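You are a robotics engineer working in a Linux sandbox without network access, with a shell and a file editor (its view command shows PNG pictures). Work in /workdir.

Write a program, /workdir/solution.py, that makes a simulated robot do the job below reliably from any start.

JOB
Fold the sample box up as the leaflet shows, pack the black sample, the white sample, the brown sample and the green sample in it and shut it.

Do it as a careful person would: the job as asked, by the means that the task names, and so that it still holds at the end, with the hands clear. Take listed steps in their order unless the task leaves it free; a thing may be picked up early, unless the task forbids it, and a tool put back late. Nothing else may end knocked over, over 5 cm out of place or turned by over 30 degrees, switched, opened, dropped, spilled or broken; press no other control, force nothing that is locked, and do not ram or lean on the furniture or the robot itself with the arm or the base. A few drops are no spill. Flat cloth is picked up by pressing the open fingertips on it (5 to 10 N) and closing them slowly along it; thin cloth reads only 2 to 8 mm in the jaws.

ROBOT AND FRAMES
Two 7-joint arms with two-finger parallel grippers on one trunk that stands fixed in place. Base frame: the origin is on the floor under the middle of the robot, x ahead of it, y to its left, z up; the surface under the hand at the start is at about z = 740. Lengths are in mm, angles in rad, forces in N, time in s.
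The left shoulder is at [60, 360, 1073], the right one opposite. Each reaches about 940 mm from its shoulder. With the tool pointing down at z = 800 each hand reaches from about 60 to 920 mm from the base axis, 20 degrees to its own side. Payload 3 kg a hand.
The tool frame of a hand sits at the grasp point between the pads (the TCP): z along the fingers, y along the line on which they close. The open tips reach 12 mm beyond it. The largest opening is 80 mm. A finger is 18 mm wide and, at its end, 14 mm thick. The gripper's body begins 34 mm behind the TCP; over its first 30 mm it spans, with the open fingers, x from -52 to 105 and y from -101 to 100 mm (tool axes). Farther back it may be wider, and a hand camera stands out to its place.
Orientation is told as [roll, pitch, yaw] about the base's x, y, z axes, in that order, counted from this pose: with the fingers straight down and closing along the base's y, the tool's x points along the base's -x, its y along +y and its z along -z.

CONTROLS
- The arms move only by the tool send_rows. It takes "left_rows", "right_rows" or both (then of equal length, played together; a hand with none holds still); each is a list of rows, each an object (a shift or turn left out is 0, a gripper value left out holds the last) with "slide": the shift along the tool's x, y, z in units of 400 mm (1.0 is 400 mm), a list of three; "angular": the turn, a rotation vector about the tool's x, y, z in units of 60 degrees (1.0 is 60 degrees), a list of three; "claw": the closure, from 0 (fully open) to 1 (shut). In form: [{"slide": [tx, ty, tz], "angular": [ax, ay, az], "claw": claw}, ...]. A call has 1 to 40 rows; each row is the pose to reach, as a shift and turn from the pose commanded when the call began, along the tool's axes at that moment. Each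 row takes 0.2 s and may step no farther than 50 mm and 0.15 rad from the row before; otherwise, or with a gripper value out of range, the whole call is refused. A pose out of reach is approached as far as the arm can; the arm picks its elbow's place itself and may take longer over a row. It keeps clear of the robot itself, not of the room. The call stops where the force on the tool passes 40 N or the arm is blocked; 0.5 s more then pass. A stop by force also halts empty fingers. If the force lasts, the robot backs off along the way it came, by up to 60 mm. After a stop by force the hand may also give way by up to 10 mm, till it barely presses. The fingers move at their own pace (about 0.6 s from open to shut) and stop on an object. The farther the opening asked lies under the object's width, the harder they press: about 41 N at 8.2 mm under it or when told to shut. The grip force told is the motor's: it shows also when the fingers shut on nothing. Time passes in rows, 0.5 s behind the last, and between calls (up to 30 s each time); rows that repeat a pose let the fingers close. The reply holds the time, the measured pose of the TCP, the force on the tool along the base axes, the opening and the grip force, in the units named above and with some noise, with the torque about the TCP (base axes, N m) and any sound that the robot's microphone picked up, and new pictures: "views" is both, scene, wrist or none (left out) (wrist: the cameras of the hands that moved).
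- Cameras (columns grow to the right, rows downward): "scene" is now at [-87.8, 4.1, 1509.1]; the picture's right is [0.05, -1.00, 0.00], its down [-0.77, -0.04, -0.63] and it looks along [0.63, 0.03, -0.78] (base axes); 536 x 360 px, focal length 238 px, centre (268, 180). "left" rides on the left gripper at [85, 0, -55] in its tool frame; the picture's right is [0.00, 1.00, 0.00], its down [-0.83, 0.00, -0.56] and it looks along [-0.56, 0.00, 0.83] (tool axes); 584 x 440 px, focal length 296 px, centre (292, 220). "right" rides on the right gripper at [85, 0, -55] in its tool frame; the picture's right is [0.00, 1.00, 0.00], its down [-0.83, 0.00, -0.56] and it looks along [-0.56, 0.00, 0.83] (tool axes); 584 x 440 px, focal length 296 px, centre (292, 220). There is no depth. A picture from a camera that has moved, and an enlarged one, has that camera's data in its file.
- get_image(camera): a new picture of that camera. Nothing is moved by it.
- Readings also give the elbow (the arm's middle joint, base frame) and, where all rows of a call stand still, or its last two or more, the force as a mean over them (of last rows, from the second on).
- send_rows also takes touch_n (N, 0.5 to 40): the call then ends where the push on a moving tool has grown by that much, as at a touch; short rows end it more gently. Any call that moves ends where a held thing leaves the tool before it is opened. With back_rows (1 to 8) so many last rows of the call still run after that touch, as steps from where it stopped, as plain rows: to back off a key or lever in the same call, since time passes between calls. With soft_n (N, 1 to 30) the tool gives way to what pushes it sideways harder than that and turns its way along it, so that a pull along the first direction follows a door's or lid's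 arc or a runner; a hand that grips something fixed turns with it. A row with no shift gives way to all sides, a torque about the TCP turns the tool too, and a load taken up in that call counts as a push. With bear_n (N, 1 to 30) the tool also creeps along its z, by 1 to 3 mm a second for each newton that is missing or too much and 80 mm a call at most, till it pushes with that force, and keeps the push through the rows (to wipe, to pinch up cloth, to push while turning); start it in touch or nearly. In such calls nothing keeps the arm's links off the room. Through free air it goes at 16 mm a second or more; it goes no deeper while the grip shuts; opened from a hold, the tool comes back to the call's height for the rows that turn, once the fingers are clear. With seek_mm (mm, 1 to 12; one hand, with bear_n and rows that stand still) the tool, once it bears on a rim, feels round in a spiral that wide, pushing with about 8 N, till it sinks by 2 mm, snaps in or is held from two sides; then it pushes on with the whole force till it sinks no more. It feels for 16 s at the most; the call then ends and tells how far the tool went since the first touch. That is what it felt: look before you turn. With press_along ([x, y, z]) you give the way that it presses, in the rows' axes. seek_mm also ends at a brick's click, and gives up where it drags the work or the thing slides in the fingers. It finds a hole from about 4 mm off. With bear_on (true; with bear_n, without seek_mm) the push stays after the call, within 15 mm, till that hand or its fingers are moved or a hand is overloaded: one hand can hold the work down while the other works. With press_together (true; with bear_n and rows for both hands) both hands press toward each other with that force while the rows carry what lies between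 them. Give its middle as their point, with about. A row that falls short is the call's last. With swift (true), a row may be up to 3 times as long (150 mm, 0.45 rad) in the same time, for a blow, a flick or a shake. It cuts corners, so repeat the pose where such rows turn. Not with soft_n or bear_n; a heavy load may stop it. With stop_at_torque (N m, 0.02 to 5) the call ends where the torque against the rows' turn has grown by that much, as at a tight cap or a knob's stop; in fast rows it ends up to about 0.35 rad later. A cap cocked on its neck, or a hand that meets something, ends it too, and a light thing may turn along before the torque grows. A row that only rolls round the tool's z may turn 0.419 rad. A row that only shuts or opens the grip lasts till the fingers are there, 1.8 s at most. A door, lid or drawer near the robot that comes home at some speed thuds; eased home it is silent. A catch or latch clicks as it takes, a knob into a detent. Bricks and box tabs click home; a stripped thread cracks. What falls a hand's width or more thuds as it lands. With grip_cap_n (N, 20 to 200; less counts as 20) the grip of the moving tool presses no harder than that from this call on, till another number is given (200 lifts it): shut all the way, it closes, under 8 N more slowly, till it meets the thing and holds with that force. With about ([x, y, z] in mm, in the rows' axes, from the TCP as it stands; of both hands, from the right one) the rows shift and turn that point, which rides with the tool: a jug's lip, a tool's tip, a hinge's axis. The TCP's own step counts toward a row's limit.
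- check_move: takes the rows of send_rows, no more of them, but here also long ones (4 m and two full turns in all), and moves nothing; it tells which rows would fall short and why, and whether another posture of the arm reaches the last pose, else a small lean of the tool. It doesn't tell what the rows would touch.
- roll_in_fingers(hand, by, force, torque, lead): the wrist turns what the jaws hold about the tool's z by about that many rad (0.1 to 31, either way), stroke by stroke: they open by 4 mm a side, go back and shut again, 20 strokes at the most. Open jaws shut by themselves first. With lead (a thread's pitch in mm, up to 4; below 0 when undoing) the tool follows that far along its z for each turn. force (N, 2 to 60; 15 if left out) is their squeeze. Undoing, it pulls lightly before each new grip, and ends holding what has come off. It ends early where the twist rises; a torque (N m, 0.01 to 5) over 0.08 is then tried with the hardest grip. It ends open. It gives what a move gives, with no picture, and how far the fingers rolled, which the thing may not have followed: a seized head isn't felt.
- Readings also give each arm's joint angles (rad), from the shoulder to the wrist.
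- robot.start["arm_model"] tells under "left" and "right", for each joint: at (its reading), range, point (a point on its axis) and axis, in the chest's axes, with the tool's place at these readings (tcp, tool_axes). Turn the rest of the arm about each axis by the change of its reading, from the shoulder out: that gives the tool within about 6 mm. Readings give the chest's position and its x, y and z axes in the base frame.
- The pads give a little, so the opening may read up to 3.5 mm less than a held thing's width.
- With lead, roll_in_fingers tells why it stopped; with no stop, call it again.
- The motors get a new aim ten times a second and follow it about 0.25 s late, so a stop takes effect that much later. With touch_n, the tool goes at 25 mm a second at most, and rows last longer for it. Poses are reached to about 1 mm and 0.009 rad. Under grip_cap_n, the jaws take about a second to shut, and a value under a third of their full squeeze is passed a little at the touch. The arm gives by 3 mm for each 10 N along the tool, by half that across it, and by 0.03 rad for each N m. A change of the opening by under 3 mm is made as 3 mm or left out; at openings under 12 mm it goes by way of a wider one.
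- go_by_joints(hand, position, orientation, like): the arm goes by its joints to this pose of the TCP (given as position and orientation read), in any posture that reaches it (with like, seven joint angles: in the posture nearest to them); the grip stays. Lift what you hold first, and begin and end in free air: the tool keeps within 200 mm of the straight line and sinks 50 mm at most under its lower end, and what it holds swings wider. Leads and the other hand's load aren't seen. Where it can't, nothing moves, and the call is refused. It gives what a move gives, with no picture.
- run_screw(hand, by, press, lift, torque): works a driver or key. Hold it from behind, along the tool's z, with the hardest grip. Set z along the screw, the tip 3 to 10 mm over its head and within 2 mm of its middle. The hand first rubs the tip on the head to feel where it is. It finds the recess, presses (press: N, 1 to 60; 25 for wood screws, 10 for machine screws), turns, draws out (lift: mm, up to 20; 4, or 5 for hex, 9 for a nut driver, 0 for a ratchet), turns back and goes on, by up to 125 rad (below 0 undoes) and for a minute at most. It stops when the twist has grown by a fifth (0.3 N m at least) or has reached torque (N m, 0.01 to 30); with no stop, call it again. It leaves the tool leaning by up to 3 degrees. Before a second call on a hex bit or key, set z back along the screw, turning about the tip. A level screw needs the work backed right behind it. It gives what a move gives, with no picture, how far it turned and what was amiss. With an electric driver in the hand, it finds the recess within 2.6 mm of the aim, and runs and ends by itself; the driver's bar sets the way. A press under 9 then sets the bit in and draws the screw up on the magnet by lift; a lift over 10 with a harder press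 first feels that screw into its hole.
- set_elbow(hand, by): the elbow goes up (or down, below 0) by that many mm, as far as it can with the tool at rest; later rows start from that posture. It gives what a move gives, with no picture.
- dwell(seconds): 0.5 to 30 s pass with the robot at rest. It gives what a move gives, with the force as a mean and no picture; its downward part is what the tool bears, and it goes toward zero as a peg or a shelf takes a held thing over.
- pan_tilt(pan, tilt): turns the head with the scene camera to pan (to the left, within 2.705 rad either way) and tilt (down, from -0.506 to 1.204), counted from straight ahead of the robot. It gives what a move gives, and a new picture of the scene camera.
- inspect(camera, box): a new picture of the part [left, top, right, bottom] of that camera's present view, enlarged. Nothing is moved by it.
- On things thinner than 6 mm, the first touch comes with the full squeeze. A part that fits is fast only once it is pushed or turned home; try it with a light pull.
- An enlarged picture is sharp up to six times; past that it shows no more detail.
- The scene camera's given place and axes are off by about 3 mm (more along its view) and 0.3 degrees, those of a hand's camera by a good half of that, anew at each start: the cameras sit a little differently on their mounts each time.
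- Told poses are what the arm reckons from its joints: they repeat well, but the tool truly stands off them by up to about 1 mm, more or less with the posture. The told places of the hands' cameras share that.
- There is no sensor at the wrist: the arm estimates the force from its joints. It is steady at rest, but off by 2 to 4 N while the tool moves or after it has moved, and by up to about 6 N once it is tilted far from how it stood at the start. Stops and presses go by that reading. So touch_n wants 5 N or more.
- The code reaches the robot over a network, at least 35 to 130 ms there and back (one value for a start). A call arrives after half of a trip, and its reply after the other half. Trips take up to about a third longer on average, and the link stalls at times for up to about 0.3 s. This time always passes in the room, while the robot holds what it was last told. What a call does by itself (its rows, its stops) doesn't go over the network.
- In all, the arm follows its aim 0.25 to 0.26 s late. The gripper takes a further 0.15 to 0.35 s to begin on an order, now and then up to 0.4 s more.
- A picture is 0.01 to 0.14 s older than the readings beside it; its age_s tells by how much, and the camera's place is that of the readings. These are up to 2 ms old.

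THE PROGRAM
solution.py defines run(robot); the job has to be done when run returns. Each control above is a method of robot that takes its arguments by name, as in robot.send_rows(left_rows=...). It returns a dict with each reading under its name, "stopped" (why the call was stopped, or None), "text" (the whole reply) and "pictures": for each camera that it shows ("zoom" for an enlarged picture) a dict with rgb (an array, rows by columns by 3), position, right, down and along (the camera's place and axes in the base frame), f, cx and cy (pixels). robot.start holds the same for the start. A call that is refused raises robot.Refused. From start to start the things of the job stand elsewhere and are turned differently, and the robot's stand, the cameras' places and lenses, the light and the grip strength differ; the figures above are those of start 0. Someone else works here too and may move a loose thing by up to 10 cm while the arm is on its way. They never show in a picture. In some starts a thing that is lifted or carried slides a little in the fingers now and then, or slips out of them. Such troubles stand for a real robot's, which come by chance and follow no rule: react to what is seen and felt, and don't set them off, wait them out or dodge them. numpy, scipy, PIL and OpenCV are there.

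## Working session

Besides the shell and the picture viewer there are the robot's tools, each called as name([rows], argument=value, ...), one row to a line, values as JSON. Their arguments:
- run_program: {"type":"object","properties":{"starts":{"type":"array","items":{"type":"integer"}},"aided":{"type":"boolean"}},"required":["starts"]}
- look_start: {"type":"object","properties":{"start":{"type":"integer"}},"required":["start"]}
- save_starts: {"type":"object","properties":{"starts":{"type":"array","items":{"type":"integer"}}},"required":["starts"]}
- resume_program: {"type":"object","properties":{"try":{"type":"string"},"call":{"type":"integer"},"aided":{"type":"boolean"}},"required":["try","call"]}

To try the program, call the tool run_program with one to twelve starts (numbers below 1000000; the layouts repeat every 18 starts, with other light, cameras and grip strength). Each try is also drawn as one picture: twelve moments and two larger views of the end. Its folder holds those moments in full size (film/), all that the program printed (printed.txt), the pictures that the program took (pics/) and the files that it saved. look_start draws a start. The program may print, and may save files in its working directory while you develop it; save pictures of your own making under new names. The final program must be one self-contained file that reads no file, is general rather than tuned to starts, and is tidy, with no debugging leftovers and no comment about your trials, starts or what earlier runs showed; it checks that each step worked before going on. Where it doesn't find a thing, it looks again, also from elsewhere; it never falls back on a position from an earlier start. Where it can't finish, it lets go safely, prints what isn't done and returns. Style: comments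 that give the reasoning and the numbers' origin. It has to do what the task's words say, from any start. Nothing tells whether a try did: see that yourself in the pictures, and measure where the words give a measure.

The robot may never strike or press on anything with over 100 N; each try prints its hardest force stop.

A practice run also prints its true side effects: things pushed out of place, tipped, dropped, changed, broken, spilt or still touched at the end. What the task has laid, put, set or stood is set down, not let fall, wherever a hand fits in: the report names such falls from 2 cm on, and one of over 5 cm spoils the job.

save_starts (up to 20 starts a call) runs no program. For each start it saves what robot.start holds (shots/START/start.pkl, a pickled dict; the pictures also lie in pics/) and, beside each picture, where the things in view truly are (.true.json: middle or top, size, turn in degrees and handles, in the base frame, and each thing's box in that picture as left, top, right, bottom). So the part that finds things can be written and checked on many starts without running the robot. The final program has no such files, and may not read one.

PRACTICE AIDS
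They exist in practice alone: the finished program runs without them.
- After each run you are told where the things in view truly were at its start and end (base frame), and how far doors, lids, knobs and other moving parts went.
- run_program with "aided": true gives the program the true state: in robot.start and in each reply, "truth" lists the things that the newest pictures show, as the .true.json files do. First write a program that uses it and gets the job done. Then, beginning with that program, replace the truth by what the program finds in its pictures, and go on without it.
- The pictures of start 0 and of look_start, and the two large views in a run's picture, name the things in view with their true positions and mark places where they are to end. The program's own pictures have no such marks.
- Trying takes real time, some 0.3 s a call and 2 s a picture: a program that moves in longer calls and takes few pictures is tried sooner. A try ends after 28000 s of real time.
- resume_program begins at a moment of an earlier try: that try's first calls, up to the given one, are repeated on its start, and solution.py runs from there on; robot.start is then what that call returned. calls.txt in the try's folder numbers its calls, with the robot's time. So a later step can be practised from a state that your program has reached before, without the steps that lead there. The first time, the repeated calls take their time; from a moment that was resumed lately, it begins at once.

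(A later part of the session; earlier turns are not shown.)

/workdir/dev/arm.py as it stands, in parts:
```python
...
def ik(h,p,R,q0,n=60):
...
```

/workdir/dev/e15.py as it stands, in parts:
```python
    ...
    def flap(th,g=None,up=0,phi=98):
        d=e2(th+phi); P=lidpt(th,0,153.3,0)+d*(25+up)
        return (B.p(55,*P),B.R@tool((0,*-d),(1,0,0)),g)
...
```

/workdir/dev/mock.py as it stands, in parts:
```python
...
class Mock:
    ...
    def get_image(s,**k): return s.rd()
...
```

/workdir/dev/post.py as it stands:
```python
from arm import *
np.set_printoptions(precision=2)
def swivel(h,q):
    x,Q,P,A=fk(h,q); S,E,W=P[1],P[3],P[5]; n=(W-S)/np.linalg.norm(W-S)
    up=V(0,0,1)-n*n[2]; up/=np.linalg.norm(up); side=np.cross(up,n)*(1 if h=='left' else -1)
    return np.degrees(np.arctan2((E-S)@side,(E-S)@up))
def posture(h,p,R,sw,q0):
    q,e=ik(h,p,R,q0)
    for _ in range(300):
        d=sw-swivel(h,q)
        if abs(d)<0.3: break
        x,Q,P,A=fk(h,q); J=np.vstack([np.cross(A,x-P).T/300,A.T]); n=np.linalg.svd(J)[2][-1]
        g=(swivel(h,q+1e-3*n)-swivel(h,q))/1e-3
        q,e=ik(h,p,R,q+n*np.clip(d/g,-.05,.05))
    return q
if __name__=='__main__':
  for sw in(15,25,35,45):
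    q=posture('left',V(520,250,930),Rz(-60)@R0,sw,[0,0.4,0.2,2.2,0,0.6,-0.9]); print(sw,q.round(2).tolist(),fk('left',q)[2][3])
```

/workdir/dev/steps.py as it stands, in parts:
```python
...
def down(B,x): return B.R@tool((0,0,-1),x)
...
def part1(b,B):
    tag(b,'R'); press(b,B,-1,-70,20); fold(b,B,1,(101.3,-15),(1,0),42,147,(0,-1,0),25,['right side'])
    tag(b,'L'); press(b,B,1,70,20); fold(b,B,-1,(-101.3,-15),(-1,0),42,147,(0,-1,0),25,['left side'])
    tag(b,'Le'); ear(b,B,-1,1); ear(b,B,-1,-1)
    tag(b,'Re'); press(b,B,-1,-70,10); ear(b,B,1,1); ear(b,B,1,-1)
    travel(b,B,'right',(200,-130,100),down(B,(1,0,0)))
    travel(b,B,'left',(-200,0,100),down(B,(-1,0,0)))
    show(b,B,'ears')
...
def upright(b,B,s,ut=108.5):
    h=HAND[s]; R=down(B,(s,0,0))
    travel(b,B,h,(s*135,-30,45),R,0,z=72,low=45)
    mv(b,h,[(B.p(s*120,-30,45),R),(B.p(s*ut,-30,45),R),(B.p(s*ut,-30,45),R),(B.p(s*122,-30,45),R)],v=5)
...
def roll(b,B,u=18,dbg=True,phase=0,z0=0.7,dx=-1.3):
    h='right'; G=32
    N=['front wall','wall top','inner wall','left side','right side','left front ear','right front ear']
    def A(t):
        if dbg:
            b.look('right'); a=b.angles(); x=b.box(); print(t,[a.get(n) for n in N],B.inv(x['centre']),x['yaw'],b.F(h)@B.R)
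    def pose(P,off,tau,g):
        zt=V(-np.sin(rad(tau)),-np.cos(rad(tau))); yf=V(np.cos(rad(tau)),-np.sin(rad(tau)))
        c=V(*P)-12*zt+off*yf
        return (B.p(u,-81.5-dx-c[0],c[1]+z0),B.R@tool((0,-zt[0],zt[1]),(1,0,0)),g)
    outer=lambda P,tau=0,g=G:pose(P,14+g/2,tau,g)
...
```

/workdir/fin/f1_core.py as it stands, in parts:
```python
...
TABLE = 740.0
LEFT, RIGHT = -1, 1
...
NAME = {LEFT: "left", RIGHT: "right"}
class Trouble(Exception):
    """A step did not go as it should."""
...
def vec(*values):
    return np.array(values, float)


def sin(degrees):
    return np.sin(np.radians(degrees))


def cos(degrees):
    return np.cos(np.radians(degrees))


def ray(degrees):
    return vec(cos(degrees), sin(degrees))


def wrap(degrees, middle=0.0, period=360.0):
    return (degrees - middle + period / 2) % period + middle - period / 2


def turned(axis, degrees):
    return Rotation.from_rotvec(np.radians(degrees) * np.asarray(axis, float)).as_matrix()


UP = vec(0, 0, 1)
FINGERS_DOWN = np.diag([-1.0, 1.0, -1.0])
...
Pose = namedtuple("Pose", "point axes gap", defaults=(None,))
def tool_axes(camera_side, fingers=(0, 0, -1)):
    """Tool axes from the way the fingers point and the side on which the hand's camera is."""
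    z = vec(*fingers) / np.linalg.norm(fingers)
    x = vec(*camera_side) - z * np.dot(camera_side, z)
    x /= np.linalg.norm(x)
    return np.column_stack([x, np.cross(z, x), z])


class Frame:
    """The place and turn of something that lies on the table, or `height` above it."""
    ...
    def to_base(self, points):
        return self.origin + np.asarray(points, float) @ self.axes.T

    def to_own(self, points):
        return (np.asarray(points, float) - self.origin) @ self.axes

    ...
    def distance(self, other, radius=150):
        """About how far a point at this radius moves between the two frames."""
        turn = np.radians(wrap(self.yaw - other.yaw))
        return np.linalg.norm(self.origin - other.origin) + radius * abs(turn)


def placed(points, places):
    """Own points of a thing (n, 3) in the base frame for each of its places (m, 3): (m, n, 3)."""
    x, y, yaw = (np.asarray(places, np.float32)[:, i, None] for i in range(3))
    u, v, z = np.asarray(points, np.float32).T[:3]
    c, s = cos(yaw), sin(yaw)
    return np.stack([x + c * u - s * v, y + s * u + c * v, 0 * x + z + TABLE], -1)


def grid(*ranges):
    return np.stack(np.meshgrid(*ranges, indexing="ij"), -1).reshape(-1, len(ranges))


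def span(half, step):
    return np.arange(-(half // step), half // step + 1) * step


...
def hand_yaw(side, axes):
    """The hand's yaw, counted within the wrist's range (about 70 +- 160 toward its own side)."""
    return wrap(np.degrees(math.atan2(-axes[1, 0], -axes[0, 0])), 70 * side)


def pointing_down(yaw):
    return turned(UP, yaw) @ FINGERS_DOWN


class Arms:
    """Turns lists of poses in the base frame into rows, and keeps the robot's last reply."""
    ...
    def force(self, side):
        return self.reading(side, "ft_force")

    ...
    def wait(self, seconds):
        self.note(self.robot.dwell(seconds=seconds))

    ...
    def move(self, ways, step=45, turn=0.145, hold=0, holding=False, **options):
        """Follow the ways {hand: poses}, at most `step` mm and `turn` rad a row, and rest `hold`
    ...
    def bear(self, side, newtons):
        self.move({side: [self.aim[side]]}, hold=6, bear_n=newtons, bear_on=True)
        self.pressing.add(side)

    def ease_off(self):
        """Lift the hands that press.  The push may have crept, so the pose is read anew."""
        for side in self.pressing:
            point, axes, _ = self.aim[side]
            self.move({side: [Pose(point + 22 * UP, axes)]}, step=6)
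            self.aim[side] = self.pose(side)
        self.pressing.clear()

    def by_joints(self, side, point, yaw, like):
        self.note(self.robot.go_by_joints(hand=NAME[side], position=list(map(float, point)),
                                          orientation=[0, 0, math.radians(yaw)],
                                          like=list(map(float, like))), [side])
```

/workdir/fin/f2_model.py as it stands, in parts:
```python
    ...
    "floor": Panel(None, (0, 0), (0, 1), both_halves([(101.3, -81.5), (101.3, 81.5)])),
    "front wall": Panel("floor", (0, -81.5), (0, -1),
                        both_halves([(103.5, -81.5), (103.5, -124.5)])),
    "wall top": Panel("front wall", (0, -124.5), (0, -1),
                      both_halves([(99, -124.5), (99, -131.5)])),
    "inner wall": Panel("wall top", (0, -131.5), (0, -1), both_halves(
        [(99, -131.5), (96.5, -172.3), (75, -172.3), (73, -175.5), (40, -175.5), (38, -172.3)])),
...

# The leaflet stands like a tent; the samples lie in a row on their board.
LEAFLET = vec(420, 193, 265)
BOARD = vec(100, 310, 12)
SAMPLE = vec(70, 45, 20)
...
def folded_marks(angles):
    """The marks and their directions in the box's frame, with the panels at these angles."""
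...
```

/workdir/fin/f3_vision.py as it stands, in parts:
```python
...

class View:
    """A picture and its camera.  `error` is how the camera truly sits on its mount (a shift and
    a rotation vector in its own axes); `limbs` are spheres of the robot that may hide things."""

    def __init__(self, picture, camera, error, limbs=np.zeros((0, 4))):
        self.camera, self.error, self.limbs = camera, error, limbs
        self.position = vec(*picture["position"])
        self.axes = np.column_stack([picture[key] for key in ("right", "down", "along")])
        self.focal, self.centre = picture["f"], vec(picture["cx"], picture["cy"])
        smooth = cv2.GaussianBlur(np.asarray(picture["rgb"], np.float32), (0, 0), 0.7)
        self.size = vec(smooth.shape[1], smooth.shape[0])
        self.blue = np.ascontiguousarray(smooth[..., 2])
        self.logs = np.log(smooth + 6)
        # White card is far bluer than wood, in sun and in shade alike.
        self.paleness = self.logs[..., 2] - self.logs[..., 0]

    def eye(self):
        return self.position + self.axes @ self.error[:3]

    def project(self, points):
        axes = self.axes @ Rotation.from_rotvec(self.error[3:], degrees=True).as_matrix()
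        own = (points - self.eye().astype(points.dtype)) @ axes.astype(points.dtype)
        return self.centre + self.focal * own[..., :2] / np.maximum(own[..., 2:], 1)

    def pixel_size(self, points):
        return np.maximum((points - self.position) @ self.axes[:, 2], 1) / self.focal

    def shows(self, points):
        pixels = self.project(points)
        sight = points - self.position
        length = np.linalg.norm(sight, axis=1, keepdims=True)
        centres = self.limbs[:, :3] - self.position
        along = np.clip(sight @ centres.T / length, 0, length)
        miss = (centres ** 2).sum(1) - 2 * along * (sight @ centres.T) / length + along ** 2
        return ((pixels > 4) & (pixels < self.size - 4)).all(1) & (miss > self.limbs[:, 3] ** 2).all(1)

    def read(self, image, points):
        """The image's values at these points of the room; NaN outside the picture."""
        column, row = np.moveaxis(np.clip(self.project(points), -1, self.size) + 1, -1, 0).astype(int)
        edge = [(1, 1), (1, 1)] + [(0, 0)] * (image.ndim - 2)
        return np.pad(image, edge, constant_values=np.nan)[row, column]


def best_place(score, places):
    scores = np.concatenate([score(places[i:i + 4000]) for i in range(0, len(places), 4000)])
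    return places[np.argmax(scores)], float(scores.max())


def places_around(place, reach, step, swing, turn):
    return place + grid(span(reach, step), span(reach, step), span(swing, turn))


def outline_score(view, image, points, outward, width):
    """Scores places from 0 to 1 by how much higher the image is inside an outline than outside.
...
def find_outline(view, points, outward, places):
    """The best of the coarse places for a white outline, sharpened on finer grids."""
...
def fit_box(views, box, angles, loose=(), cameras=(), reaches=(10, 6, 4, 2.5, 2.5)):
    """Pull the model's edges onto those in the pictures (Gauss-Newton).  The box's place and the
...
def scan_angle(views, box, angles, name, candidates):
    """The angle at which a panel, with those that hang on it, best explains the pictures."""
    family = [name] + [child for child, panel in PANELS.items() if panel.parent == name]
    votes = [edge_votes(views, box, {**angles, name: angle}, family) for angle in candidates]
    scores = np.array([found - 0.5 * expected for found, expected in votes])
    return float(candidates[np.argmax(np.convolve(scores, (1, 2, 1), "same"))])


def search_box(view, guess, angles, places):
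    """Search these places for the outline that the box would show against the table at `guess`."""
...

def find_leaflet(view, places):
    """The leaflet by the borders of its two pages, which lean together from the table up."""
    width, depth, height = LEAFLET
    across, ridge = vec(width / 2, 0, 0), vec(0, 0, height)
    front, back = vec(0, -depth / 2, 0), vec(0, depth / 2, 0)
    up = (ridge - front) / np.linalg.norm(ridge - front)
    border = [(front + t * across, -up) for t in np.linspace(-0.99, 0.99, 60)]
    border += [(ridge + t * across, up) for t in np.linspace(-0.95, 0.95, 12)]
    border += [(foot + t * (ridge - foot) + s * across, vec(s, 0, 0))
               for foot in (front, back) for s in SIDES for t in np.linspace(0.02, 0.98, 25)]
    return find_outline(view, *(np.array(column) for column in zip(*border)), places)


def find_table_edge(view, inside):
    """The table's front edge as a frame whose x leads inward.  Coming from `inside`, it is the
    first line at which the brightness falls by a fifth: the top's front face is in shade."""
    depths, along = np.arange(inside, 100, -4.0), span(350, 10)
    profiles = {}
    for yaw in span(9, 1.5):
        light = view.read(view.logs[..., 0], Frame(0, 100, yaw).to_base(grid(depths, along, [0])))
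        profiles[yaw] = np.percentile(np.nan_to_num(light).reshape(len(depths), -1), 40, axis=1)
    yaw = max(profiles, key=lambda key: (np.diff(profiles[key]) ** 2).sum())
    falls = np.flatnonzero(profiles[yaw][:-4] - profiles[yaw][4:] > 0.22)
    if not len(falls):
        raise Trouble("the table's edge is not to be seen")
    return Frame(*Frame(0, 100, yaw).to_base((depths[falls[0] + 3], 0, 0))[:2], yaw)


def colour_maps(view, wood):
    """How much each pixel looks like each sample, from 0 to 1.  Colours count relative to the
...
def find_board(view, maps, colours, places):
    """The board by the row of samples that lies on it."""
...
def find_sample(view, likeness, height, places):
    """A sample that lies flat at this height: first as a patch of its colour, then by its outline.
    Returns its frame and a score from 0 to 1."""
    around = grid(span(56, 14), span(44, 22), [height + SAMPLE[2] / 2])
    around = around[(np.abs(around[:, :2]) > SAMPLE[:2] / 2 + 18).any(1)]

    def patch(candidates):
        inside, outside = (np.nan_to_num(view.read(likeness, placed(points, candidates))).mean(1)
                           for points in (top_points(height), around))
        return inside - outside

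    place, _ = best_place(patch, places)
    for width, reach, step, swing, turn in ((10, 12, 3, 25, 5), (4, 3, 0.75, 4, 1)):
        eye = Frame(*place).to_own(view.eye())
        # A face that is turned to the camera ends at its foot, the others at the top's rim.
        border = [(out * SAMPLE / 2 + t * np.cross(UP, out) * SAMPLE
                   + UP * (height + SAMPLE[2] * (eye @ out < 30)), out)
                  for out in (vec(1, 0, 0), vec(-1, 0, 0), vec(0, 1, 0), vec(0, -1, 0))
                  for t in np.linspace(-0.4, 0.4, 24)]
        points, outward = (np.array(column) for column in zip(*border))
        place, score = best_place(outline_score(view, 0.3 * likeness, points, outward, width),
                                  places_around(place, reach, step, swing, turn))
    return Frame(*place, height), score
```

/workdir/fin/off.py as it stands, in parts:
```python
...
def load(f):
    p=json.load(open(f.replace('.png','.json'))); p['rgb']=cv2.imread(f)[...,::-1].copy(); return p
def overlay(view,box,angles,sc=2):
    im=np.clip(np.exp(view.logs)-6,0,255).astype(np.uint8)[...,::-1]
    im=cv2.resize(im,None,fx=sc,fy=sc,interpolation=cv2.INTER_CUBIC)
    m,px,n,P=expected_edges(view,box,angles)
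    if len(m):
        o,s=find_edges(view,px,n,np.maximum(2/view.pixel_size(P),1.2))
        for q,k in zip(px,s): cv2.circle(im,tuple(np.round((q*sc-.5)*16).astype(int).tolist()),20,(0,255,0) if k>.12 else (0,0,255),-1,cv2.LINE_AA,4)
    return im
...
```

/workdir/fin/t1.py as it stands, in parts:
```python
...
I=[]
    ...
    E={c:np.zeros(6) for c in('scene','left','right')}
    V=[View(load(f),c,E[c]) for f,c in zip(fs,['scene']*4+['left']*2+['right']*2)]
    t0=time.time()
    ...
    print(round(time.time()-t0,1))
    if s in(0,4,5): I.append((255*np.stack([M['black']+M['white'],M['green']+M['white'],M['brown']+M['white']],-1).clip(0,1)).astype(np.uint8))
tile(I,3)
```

View /workdir/pics/a.png

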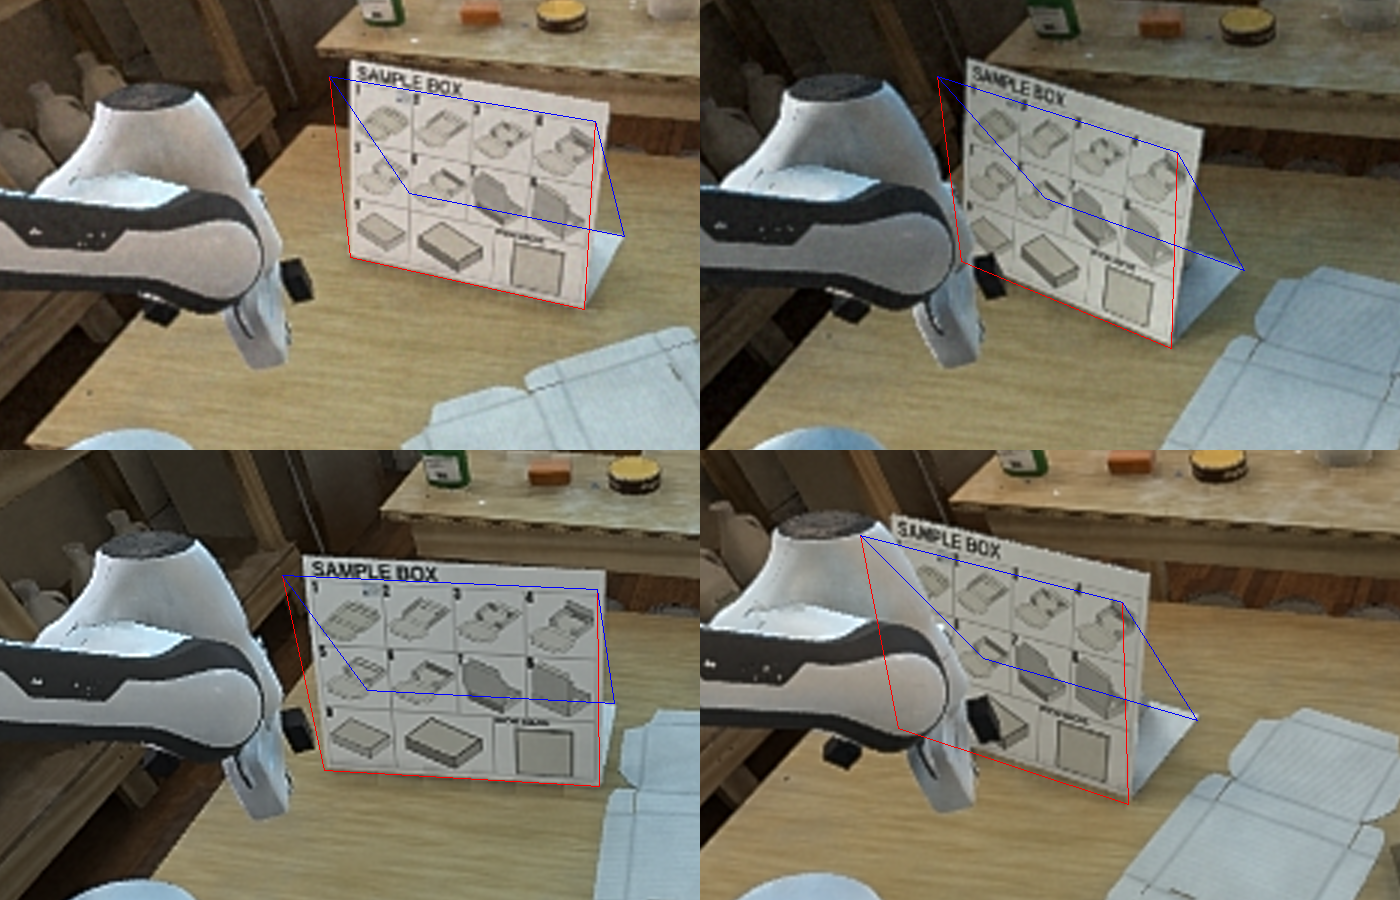

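```bash
cd /workdir/fin && python3 - <<'E'
s=open('f2_model.py').read()
s=s.replace('''# The leaflet stands like a tent; the samples lie in a row on their board.
LEAFLET = vec(420, 193, 265)
''','''# The leaflet is an A3 page that leans back over a flat foot; the samples lie in a row on a board.
LEAFLET = vec(420, 193, 265)
LEAFLET_LEAN = 27.0
''')
s+='''

def hand_spheres(pose):
    """Spheres (x, y, z, radius) that cover a hand, from the robot's description and pictures."""
    jaw = (pose.gap or 0) / 2
    spheres = [(0, s * (jaw + 5), 3, 10) for s in SIDES] + [(0, s * (jaw + 13), -20, 15) for s in SIDES]
    spheres += [(0, y, z, 28) for y in (-74, -37, 0, 37, 74) for z in (-60, -92)]
    spheres += [(-35, 0, -53, 19), (55, 0, -80, 18), (86, 0, -58, 23), (0, -70, -128, 26),
                (0, 70, -128, 26), (0, 0, -140, 48), (0, 0, -200, 50)]
    spheres = np.array(spheres, float)
    spheres[:, :3] = pose.point + spheres[:, :3] @ pose.axes.T
    return spheres


def shoulder(side):
    return vec(60, -360 * side, 1073)


def limb_spheres(arms):
    """Spheres that cover both arms and hands as they stand now, generously."""
    spheres = []
    for side in SIDES:
        pose = arms.pose(side)._replace(gap=arms.opening(side))
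        joints = (shoulder(side), arms.reading(side, "elbow"), pose.point - 250 * pose.axes[:, 2])
        spheres += [(*(a + t * (b - a)), 105) for a, b in zip(joints, joints[1:])
                    for t in np.linspace(0, 1, 7)]
        spheres += list(hand_spheres(pose) + (0, 0, 0, 3))
    return np.array(spheres)
'''
open('f2_model.py','w').write(s)
s=open('f3_vision.py').read()
a=s.index('class View'); b=s.index('def best_place')
s=s[:a]+'''class View:
    """A picture and its camera.  `error` is how the camera truly sits on its mount (a shift and
    a rotation vector in its own axes); what the spheres in `limbs` may hide is left out."""

    def __init__(self, picture, camera, error, limbs):
        self.camera, self.error = camera, error
        self.position = vec(*picture["position"])
        self.axes = np.column_stack([picture[key] for key in ("right", "down", "along")])
        self.focal, self.centre = picture["f"], vec(picture["cx"], picture["cy"])
        smooth = cv2.GaussianBlur(np.asarray(picture["rgb"], np.float32), (0, 0), 0.7)
        self.size = vec(smooth.shape[1], smooth.shape[0])
        self.blue = np.ascontiguousarray(smooth[..., 2])
        self.logs = np.log(smooth + 6)
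        self.logs[self.hidden(limbs)] = np.nan
        # White card is far bluer than wood, in sun and in shade alike.
        self.paleness = self.logs[..., 2] - self.logs[..., 0]

    def hidden(self, limbs):
        width, height = self.size.astype(int)
        pixels = grid(np.arange(2, height, 4), np.arange(2, width, 4))[:, ::-1]
        sight = np.column_stack([(pixels - self.centre) / self.focal, np.ones(len(pixels))])
        sight /= np.linalg.norm(sight, axis=1, keepdims=True)
        centres = (limbs[:, :3] - self.position) @ self.axes
        tangents = (centres ** 2).sum(1) - limbs[:, 3] ** 2
        apart = tangents > 25 ** 2          # not the spheres about the camera itself
        hit = (sight @ centres[apart].T > np.sqrt(tangents[apart])).any(1)
        hit = hit.reshape(-1, len(range(2, width, 4))).astype(np.uint8)
        mask = cv2.resize(hit, (width, height), interpolation=cv2.INTER_NEAREST) > 0
        mask[:3] = mask[-3:] = mask[:, :3] = mask[:, -3:] = True
        return mask

    def eye(self):
        return self.position + self.axes @ self.error[:3]

    def project(self, points):
        axes = self.axes @ Rotation.from_rotvec(self.error[3:], degrees=True).as_matrix()
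        own = (points - self.eye().astype(points.dtype)) @ axes.astype(points.dtype)
        return self.centre + self.focal * own[..., :2] / np.maximum(own[..., 2:], 1)

    def pixel_size(self, points):
        return np.maximum((points - self.position) @ self.axes[:, 2], 1) / self.focal

    def read(self, image, points):
        """An image's values at these points of the room; NaN where they are not in sight."""
        column, row = np.moveaxis(np.clip(self.project(points), 0, self.size - 1), -1, 0).astype(int)
        return image[row, column]

    def shows(self, points):
        return np.isfinite(self.read(self.paleness, points))


'''+s[b:]
a=s.index('def find_leaflet'); b=s.index('def find_table_edge')
s=s[:a]+'''def find_leaflet(view, places):
    """The leaflet by the borders of its page and the ends of its foot."""
    width, depth, height = LEAFLET
    across, front = vec(width / 2, 0, 0), vec(0, -depth / 2, 0)
    up = vec(0, sin(LEAFLET_LEAN), cos(LEAFLET_LEAN))
    page, foot = up * height / up[2], vec(0, depth, 0)
    border = [(front + t * across, -up) for t in np.linspace(-0.99, 0.99, 60)]
    border += [(front + page + t * across, up) for t in np.linspace(-0.99, 0.99, 30)]
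    border += [(front + t * way + s * across, vec(s, 0, 0))
               for way in (page, foot) for s in SIDES for t in np.linspace(0.02, 0.98, 25)]
    return find_outline(view, *(np.array(column) for column in zip(*border)), places)


'''+s[b:]
a=s.index('    place, _ = best_place(patch, places)')
s=s[:a]+'''    place, _ = best_place(patch, places)
    for width, reach, step, swing, turn in ((14, 20, 4, 90, 10), (8, 6, 2, 8, 2), (4, 2, 0.5, 3, 1)):
        # The top's rim, and the foot of those faces that are turned to the camera.
        eye = Frame(*place).to_own(view.eye())
        border = [(out * SAMPLE / 2 + t * np.cross(UP, out) * SAMPLE + UP * z, out)
                  for out in (vec(1, 0, 0), vec(-1, 0, 0), vec(0, 1, 0), vec(0, -1, 0))
                  for z in [height + SAMPLE[2]] + [height] * int(swing < 45 and eye @ out > 30)
                  for t in np.linspace(-0.45, 0.45, 24)]
        points, outward = (np.array(column) for column in zip(*border))
        place, score = best_place(outline_score(view, 0.3 * likeness, points, outward, width),
                                  places_around(place, reach, step, swing, turn))
    return Frame(*place, height), score
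'''
open('f3_vision.py','w').write(s)
s=open('t1.py').read()
s=s.replace("V=[View(load(f),c,E[c])","V=[View(load(f),c,E[c],PK if c=='scene' else PK[:0])").replace("I=[]\n","I=[]\nPK=parked()\n",1)
s=s.replace("    if s in(0,4,5): I.append(","    if s in(2,5): I.append(overlay(V[0],B2,{},1))\n    if 0: I.append(")
open('t1.py','w').write(s)
s=open('off.py').read()
s=s.replace("np.clip(np.exp(view.logs)-6,0,255)","np.clip(np.nan_to_num(np.exp(view.logs)-6,nan=40),0,255)")
s+='''
def parked():
    class A:
        def pose(s,side): return Pose(vec(420,-520*side,930),pointing_down(60*side))
        def opening(s,side): return 0
        def reading(s,side,w): return vec(-5,-542*side,1336)
    return limb_spheres(A())
'''
open('off.py','w').write(s)
E
python3 t1.py
```

```text
0 [-2.8  1.3 -0. ] [-1.3 -1.4 -0.1] leaflet [ 0.  -6.   2.5] 0.45 edge [341.7 100.    0. ]
    board [-9.  2.] 0.5 0.98 | [-3.8 -0.8] 0.0 0.52 [-2.1 -0.3] -1.0 0.68 [-2.9  0.3] -2.0 0.57 [-2.2  0.3] 0.0 0.57 1.8
1 [-1.1 -0.5 -0.1] [ 1.4  0.2 -0. ] leaflet [ 7.  -4.   0.5] 0.46 edge [292.4 100.    0. ]
    board [-0.8  2.5] -0.5 0.99 | [-0.1  1. ] 1.0 0.54 [1.1 0.7] 0.0 0.77 [-2.6  0.8] -1.0 0.54 [1.1 1. ] 0.0 0.67 2.0
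2 [-1.1 -0.7 -0.3] [ 0.4 -0.4 -0.4] leaflet [-3. -8.  1.] 0.25 edge [243.4 100.    0. ]
    board [-8.2 -1. ] -2.5 1.0 | [-1.7 -0.2] 0.0 0.58 [-0.4  1.3] -2.0 0.64 [-17.1   0.7] -4.0 0.39 [-2.8  0.2] -1.0 0.5 1.9
3 [-0.5 -0.5  0.1] [-0.3 -0.   0.3] leaflet [ 2.  -3.   0.5] 0.4 edge [291.7 100.    0. ]
    board [-10.5   2.2] 0.5 0.93 | [-1.8 -0.3] -1.0 0.55 [-1.6  0.2] 0.0 0.66 [-16.4   2.8] -1.0 0.53 [-1.2 -0.2] 0.0 0.72 1.9
4 [-0.8 -1.1  0.1] [ 2.8 -1.1  0.4] leaflet [ 8. -3.  1.] 0.47 edge [294.8 100.    0. ]
    board [-3.5  3. ] 0.5 0.99 | [1.2 1. ] 0.0 0.57 [ 2.1 -0.2] 0.0 0.58 [-15.1   7.7] 1.0 0.39 [2.3 0. ] 0.0 0.65 1.9
5 [-0.5 -0.6  0.9] [ 2. -1. -0.] leaflet [ 0.  -3.   3.5] 0.26 edge [245. 100.   0.]
    board [-1.   1.5] -1.5 0.99 | [ 1.2 -2.2] 0.0 0.54 [ 1.4 -1.6] -1.0 0.65 [-2.9 -1.4] -2.0 0.44 [ 0.3 -1.8] -1.0 0.53 1.7
```

View /workdir/pics/a.png

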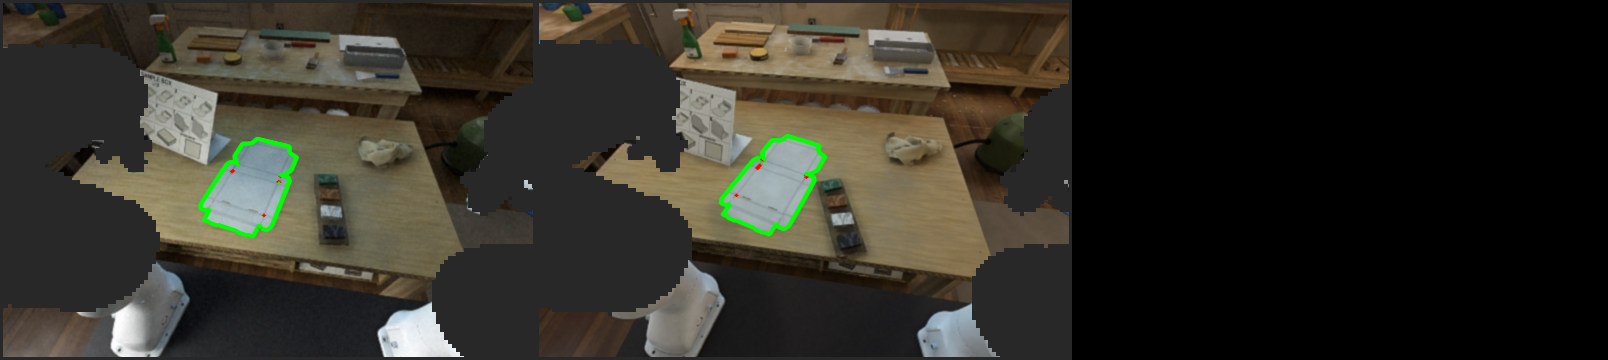

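```bash
cd /workdir/fin && python3 - <<'E'
s=open('f3_vision.py').read()
a=s.index('    place, _ = best_place(patch, places)')
s=s[:a]+'''    def outline(place, with_faces):
        for width, reach, step, swing, turn in ((14, 20, 4, 90, 10), (8, 6, 2, 8, 2), (4, 2, 0.5, 3, 1)):
            eye, border = Frame(*place).to_own(view.eye()), []
            for out in (vec(1, 0, 0), vec(-1, 0, 0), vec(0, 1, 0), vec(0, -1, 0)):
                z = height + SAMPLE[2] * (not with_faces or eye @ out < 30)
                border += [((out / 2 + t * np.cross(UP, out)) * SAMPLE + z * UP, out)
                           for t in np.linspace(-0.45, 0.45, 24)]
            points, outward = (np.array(column) for column in zip(*border))
            place, score = best_place(outline_score(view, 0.3 * likeness, points, outward, width),
                                      places_around(place, reach, step, swing, turn))
        return Frame(*place, height), score

    # The shaded faces toward the camera may or may not pass for the colour, and the patch alone
    # does not tell length from width.
    place, _ = best_place(patch, places)
    return max((outline(place + (0, 0, turn), with_faces)
                for turn in (0, 90) for with_faces in (False, True)), key=lambda found: found[1])
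'''
s=s.replace("((14, 20, 4, 90, 10), (8, 6, 2, 8, 2), (4, 2, 0.5, 3, 1))","((14, 20, 4, 45, 9), (8, 6, 2, 8, 2), (4, 2, 0.5, 3, 1))")
open('f3_vision.py','w').write(s)
E
python3 t1.py | grep board; cd ../dev; python3 - <<'E'
from post import *
like=[-1.32,0.6,1.55,2.42,-0.81,0.89,-0.24]
for az in (0,25,50):
  q=like; out=[]
  for r in list(range(450,900,25)):
    p=V(60+r*np.cos(rad(az)),-360+r*np.sin(rad(az)),756); q,e=ik('right',p,Rz(90)@R0,q,200)
    out.append('%d:%.2f%s'%(np.linalg.norm(p+V(0,0,210)-V(60,-360,1073)),q[3],'!' if e>1e-3 else ''))
  print(az,*out)
for z in (756,840):
  q=like; out=[]
  for r in range(450,180,-25):
    p=V(60+r,360,z); q,e=ik('left',p,Rz(-45)@R0,q,200)
    out.append('%d:%.2f%s'%(np.linalg.norm(p+V(0,0,210)-V(60,360,1073)),q[3],'!' if e>1e-3 else ''))
  print(*out)
E
```

```text
    board [-9.  2.] 0.5 0.98 | [-3.3  0.7] 0.0 0.63 [-2.1 -0.3] -1.0 0.81 [-1.9 -0.2] 0.0 0.7 [-2.7  0.8] -1.0 0.71 2.0
    board [-0.8  2.5] -0.5 0.99 | [-0.1  1. ] 1.0 0.69 [1.1 0.7] 0.0 0.97 [ 0.9 -1.2] 0.0 0.81 [1.1 1. ] 0.0 0.75 2.0
    board [-8.2 -1. ] -2.5 1.0 | [-1.7 -0.2] 0.0 0.77 [0.1 0.3] -1.0 0.76 [-1.1  0.7] -2.0 0.66 [-2.3 -0.8] -2.0 0.64 2.0
    board [-10.5   2.2] 0.5 0.93 | [-1.8 -0.3] -1.0 0.61 [-1.6  0.2] 0.0 0.79 [-1.4 -0.2] 2.0 0.7 [-1.2 -0.7] 2.0 0.89 1.9
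    board [-3.5  3. ] 0.5 0.99 | [0.7 1.5] 1.0 0.71 [ 2.1 -0.2] 0.0 0.84 [ 1.4 -0.8] 2.0 0.82 [3.3 0.5] 2.0 0.73 1.9
    board [-1.   1.5] -1.5 0.99 | [ 0.2 -1.7] -1.0 0.73 [ 1.4 -1.6] -1.0 0.77 [ 0.6 -2.4] 0.0 0.7 [ 0.8 -2.3] -1.0 0.7 1.9
0 462:2.39 486:2.32 511:2.24 535:2.16 560:2.08 584:1.99 609:1.90 634:1.80 658:1.69 683:1.58 708:1.45 732:1.31 757:1.15 782:0.93 807:0.56! 831:0.21! 856:1.04! 881:0.59!
25 462:2.39 486:2.32 511:2.24 535:2.16 560:2.08 584:1.99 609:1.90 634:1.80 658:1.69 683:1.58 708:1.46 732:1.31 757:1.15 782:0.93 807:0.40! 831:0.38! 856:0.10! 881:0.57!
50 462:2.40 486:2.32 511:2.24 535:2.16 560:2.08 584:1.99 609:1.90 634:1.80 658:1.70 683:1.58 708:1.46 732:1.32 757:1.15 782:0.93 807:0.47! 831:0.30! 856:0.21! 881:0.92!
462:2.40 438:2.48 414:2.54 389:2.61 365:2.67 342:2.73 318:2.78 295:2.83 271:2.88 249:2.92 226:2.96
450:2.49 425:2.57 400:2.65 375:2.72 350:2.80 325:2.87 300:2.95 275:3.02 251:3.04! 226:3.04! 201:3.04!
```

```bash
cd /workdir/fin && cat > f4_plan.py <<'E'


# --------------------------------------------------------------------------- room to work

# `hands` holds the poses that each hand passes, in the box's frame; `rests` are points that need
# the table under them besides the floor; `swing` is how far the box may be turned from pointing
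# its lid away from the robot before the arms would get in each other's way.
Step = namedtuple("Step", "name work hands rests swing", defaults=((), 30))
FLOOR_CORNERS = [(u, v, 0) for u, v in PANELS["floor"].outline]
ENOUGH, AMPLE = 10.0, 25.0      # room that covers the errors of sight; room beyond which none cares


def outside_by(over):
    """Distance from a body, given how far points lie outside each of its three pairs of faces."""
    return np.linalg.norm(np.maximum(over, 0), axis=-1) + np.minimum(over.max(-1), 0)


class Surroundings:
    """What stands about the box, and how much room that leaves at other places of the box.
    All methods take an array of places (x, y, yaw) and give the least margin, in mm, of each."""

    def __init__(self):
        self.edge = self.leaflet = self.board = None
        self.samples = {}

    def gap(self, spheres, places):
        centres = placed(spheres, places)
        u, v, z = np.moveaxis(self.leaflet.to_own(centres), -1, 0)
        before_page = (-LEAFLET[1] / 2 - v) * cos(LEAFLET_LEAN) + z * sin(LEAFLET_LEAN)
        gaps = outside_by(np.stack([np.abs(u) - LEAFLET[0] / 2, z - LEAFLET[2],
                                    np.maximum(before_page, v - LEAFLET[1] / 2)], -1))
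        least = (gaps - spheres[:, 3]).min(1)
        low = spheres[:, 2] - spheres[:, 3] < BOARD[2] + SAMPLE[2] + AMPLE
        for frame, size in [(self.board, BOARD)] + [(one, SAMPLE) for one in self.samples.values()]:
            if low.any():
                own = frame.to_own(centres[:, low])
                own[..., :2] = np.abs(own[..., :2])
                over = own - size * (0.5, 0.5, 1)
                over[..., 2] *= np.where(over[..., 2] > 0, 2, 1)    # heights are known better
                least = np.minimum(least, (outside_by(over) - spheres[low, 3]).min(1))
        return least

    def on_table(self, points, places):
        return self.edge.to_own(placed(points, places))[..., 0].min(1)

    def room_for_blank(self, angles, places):
        marks = folded_marks(angles)[0][::7]
        gap = self.gap(np.column_stack([marks, np.zeros(len(marks))]), places)
        return np.minimum(gap, self.on_table(FLOOR_CORNERS, places))

    def room_for(self, step, places):
        least = 2 * (step.swing - np.abs(wrap(places[:, 2] + 90))) + ENOUGH
        if step.rests:
            least = np.minimum(least, self.on_table(step.rests, places))
        for side, poses in step.hands.items():
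            # By the arm's model the wrist, 210 behind the TCP, stays 280 to 795 from the shoulder;
            # it also keeps ahead of the trunk, and turns 160 either way from its middle.
            wrists = placed([pose.point - 210 * pose.axes[:, 2] for pose in poses], places)
            reach = np.linalg.norm(wrists - shoulder(side), axis=-1)
            yaw = wrap(hand_yaw(side, poses[0].axes) + places[:, 2], 70 * side)
            least = np.min([least, 780 - reach.max(1), reach.min(1) - 295, wrists[..., 0].min(1) - 185,
                            160 - np.abs(yaw - 70 * side),
                            self.gap(np.vstack([hand_spheres(pose) for pose in poses]), places)], 0)
        return least

    def better_places(self, box, angles, steps):
        """Places with room for the first step, best first: those that serve more of the
        following steps too, then those with more room, then the nearer ones."""
        places = grid(np.arange(330, 700, 10.0), np.arange(-200, 400, 10.0), span(30, 6) - 90)
        room = np.minimum(self.room_for_blank(angles, places) + 5, AMPLE)
        places, room = places[room > 0], room[room > 0]
        room = np.minimum(room, self.room_for(steps[0], places))
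        wanted = min(ENOUGH + 6, room.max() - 3)
        places, room = places[room >= wanted], room[room >= wanted]
        served = np.zeros(len(places))
        still = np.arange(len(places))
        for step in steps[1:]:
            further = np.minimum(room[still], self.room_for(step, places[still]))
            still, further = still[further >= ENOUGH + 4], further[further >= ENOUGH + 4]
            if not len(still):
                break
            room[still] = further
            served[still] += 1
        far = np.hypot(*(places - box.place)[:, :2].T) + 3 * np.abs(wrap(places[:, 2] - box.yaw))
        return places[np.argsort(-100 * served - room + 0.03 * far)]

    def way_to(self, goal, box, angles, pinch):
        """Places through which the pinching hand can slide the box to the goal, straight or by
        one corner, nowhere much tighter than at the start; None if there is no such way."""
        start = box.place
        goal = vec(*goal[:2], wrap(goal[2], box.yaw))
        corners = (start + goal) / 2 + grid(span(150, 30), span(150, 30), [0])
        corners = np.vstack([corners + (0, 0, t * (goal[2] - start[2])) for t in (0, -0.35, 0.35)])
        shares = np.linspace(0, 1, 13)[1:, None, None]
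        ways = np.concatenate([start + shares * (corners - start), corners + shares * (goal - corners)])

        def room(places):
            return np.minimum(self.room_for_blank(angles, places), self.room_for(pinch, places))

        tightest = room(ways.reshape(-1, 3)).reshape(len(ways), -1).min(0)
        free = tightest >= min(room(np.array([start, goal])).min() - 1, ENOUGH)
        length = np.linalg.norm(corners - start, axis=1) + np.linalg.norm(goal - corners, axis=1)
        return ways[:, np.argmin(np.where(free, length, np.inf))] if free.any() else None
E
cat > f5_poses.py <<'E'


# --------------------------------------------------------------------------- poses on the box

# A fingertip is 14 thick and 18 wide and ends 12 beyond the TCP.
TIP, FINGER, HALF_WIDTH = 12.0, 14.0, 9.0
HOVER = 90.0        # a TCP at this height passes well over the walls (44) and the samples (32)


def raised(pose, height=HOVER):
    return pose._replace(point=vec(*pose.point[:2], max(pose.point[2], height)))


def pin_pose(u, v, camera_side):
    """Shut fingertips just above the card, to hold it down."""
    return Pose(vec(u, v, TIP + 8), tool_axes(camera_side), 0)


class Rim:
    """Poses of a hand that works at the free edge of a panel of this length.  They are given by
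    the fingertip's lower corner on the hinge's side: how far out from the hinge, and how high."""

    def __init__(self, hinge, out, length, camera_side, gap=0):
        self.hinge, self.out, self.length = vec(*hinge, 0), vec(*out, 0), length
        self.axes, self.gap = tool_axes(camera_side), gap

    def at(self, reach, height):
        return Pose(self.hinge + self.out * (reach + FINGER + self.gap / 2) + UP * (height + TIP),
                    self.axes, self.gap)

    def of(self, point):
        offset = point - self.hinge
        return offset @ self.out - FINGER - self.gap / 2, offset[2] - TIP

    def on_back(self, angle):
        """The corner on the panel's outer face, 9 from its edge, with the panel at this angle."""
        return self.at(*((self.length - 9) * ray(angle) + CARD / 2 * (ray(angle - 90) + (0, 1))))

    def extremes(self):
        return [self.at(self.length + 9, 1), self.at(self.length - 20, 1), self.on_back(150)]


def ear_pose(side, end, angle):
    """The finger behind an ear of a standing side (end 1: at the back), bent to this angle.  Past
    a quarter turn the finger's other corner takes over, nearer the hinge."""
    radius, corner = np.interp(angle, (70, 110), (42, 28)), np.interp(angle, (70, 110), (1, -1))
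    u, v = vec(102.5, 78) + radius * ray(angle + 90) + CARD / 2 * ray(angle) + (HALF_WIDTH * corner, FINGER)
    return Pose(vec(side * u, end * v, 38), tool_axes((side, 0, 0)), 0)


def ear_start(side, end):
    return Pose(vec(side * 124, end * 134, 38), tool_axes((side, 0, 0)), 0)


def wall_pose(rim, where, lean, offset, gap):
    """The open hand at the front wall, leaning toward the robot.  The point of the fingertips'
    plane that lies `offset` behind their middle is at `where` (out from the hinge, up)."""
    fingers, outward = -ray(90 - lean), ray(-lean)
    reach, height = vec(*where) - TIP * fingers + offset * outward
    return Pose(rim.hinge + reach * rim.out + height * UP,
                tool_axes((1, 0, 0), fingers[0] * rim.out + fingers[1] * UP), gap)


def wall_end(wall, rest, along):
    """A point on the inner wall's outer face, with the front wall at the angle `wall` and the two
    creases of the wall's top bent by `rest` together; the first of them takes 5/6 of that."""
    return (vec(0, CARD / 2) + 43 * ray(wall) + 7 * ray(wall + rest * 5 / 6)
            + along * ray(wall + rest) + CARD / 2 * ray(wall + rest - 90))


def lid_point(wall, lid, along, inward):
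    """(v, z) of a point of the lid, with the back wall and the lid at these angles."""
    return (vec(81.5, CARD / 2) + 42.5 * ray(wall)
            + along * ray(wall + lid) + inward * ray(wall + lid + 90))


def wing_pose(side, wall, lid, u):
    """One corner of a fingertip on a wing, half way up it.  The hand leans outward more and more,
    so that at the end it keeps off the side wall's edge."""
    lean = np.interp(wall + lid, (0, 90), (8, 25))
    axes = turned(UP, 12 * side) @ tool_axes((side, 0, 0), (-side * sin(lean), 0, -cos(lean)))
    corner = vec(-HALF_WIDTH, -side * FINGER, TIP)
    return Pose(vec(side * u, *lid_point(wall, lid, 118, 19)) - axes @ corner, axes, 0)


def lid_top_pose(lid):
    """The left fingertip on the nearly shut lid, close to the flap."""
    v, z = lid_point(90, lid, 135, -CARD / 2)
    return Pose(vec(-55, v + FINGER, z + TIP), tool_axes((-1, 0, 0)), 0)


def flap_push_pose(v, z):
    """The right fingertip in front of the flap, leaning back to keep the hand off the lid."""
    axes = tool_axes((1, 0, 0), (0, sin(25), -cos(25)))
    return Pose(vec(65, v, z) - TIP * axes[:, 2] - FINGER * vec(0, cos(25), sin(25)), axes, 0)


# Two rows of two; between them and the walls there is just room for a finger.
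SLOTS = dict(zip(COLOURS, ((-40, -19), (40, -19), (-40, 42), (40, 42))))
GRIP_HEIGHT = 14.5      # of the TCP over a sample's foot: the tips stay 2.5 above what it lies on


def slot_pose(colour, height, ahead=0):
    u, v = SLOTS[colour]
    return Pose(vec(u, v + ahead, height), tool_axes((1, 0, 0)))
E
cat > f6_job.py <<'E'


# --------------------------------------------------------------------------- the job

class Eyes:
    """Takes the pictures and keeps track of the box and of what stands about it."""

    def __init__(self, robot, arms):
        self.robot, self.arms = robot, arms
        self.errors = {camera: np.zeros(6) for camera in ("scene", "left", "right")}
        self.head = self.wood = self.box = None
        self.angles = dict.fromkeys(PANELS, 0.0)
        self.around = Surroundings()

    def as_view(self, reply, key, camera):
        return View(reply["pictures"][key], camera, self.errors[camera], limb_spheres(self.arms))

    def turn_head(self, pan, tilt):
        self.head = self.as_view(self.robot.pan_tilt(pan=pan, tilt=tilt), "scene", "scene")

    def from_hand(self, side):
        return self.as_view(self.robot.get_image(camera=NAME[side]), NAME[side], NAME[side])

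    def zoom(self, points):
        pixels = np.clip(self.head.project(np.asarray(points, float)), 0, self.head.size)
        part = [*pixels.min(0).tolist(), *pixels.max(0).tolist()]
        if min(part[2] - part[0], part[3] - part[1]) < 10:
            raise Trouble("what is looked for lies outside the head camera's view")
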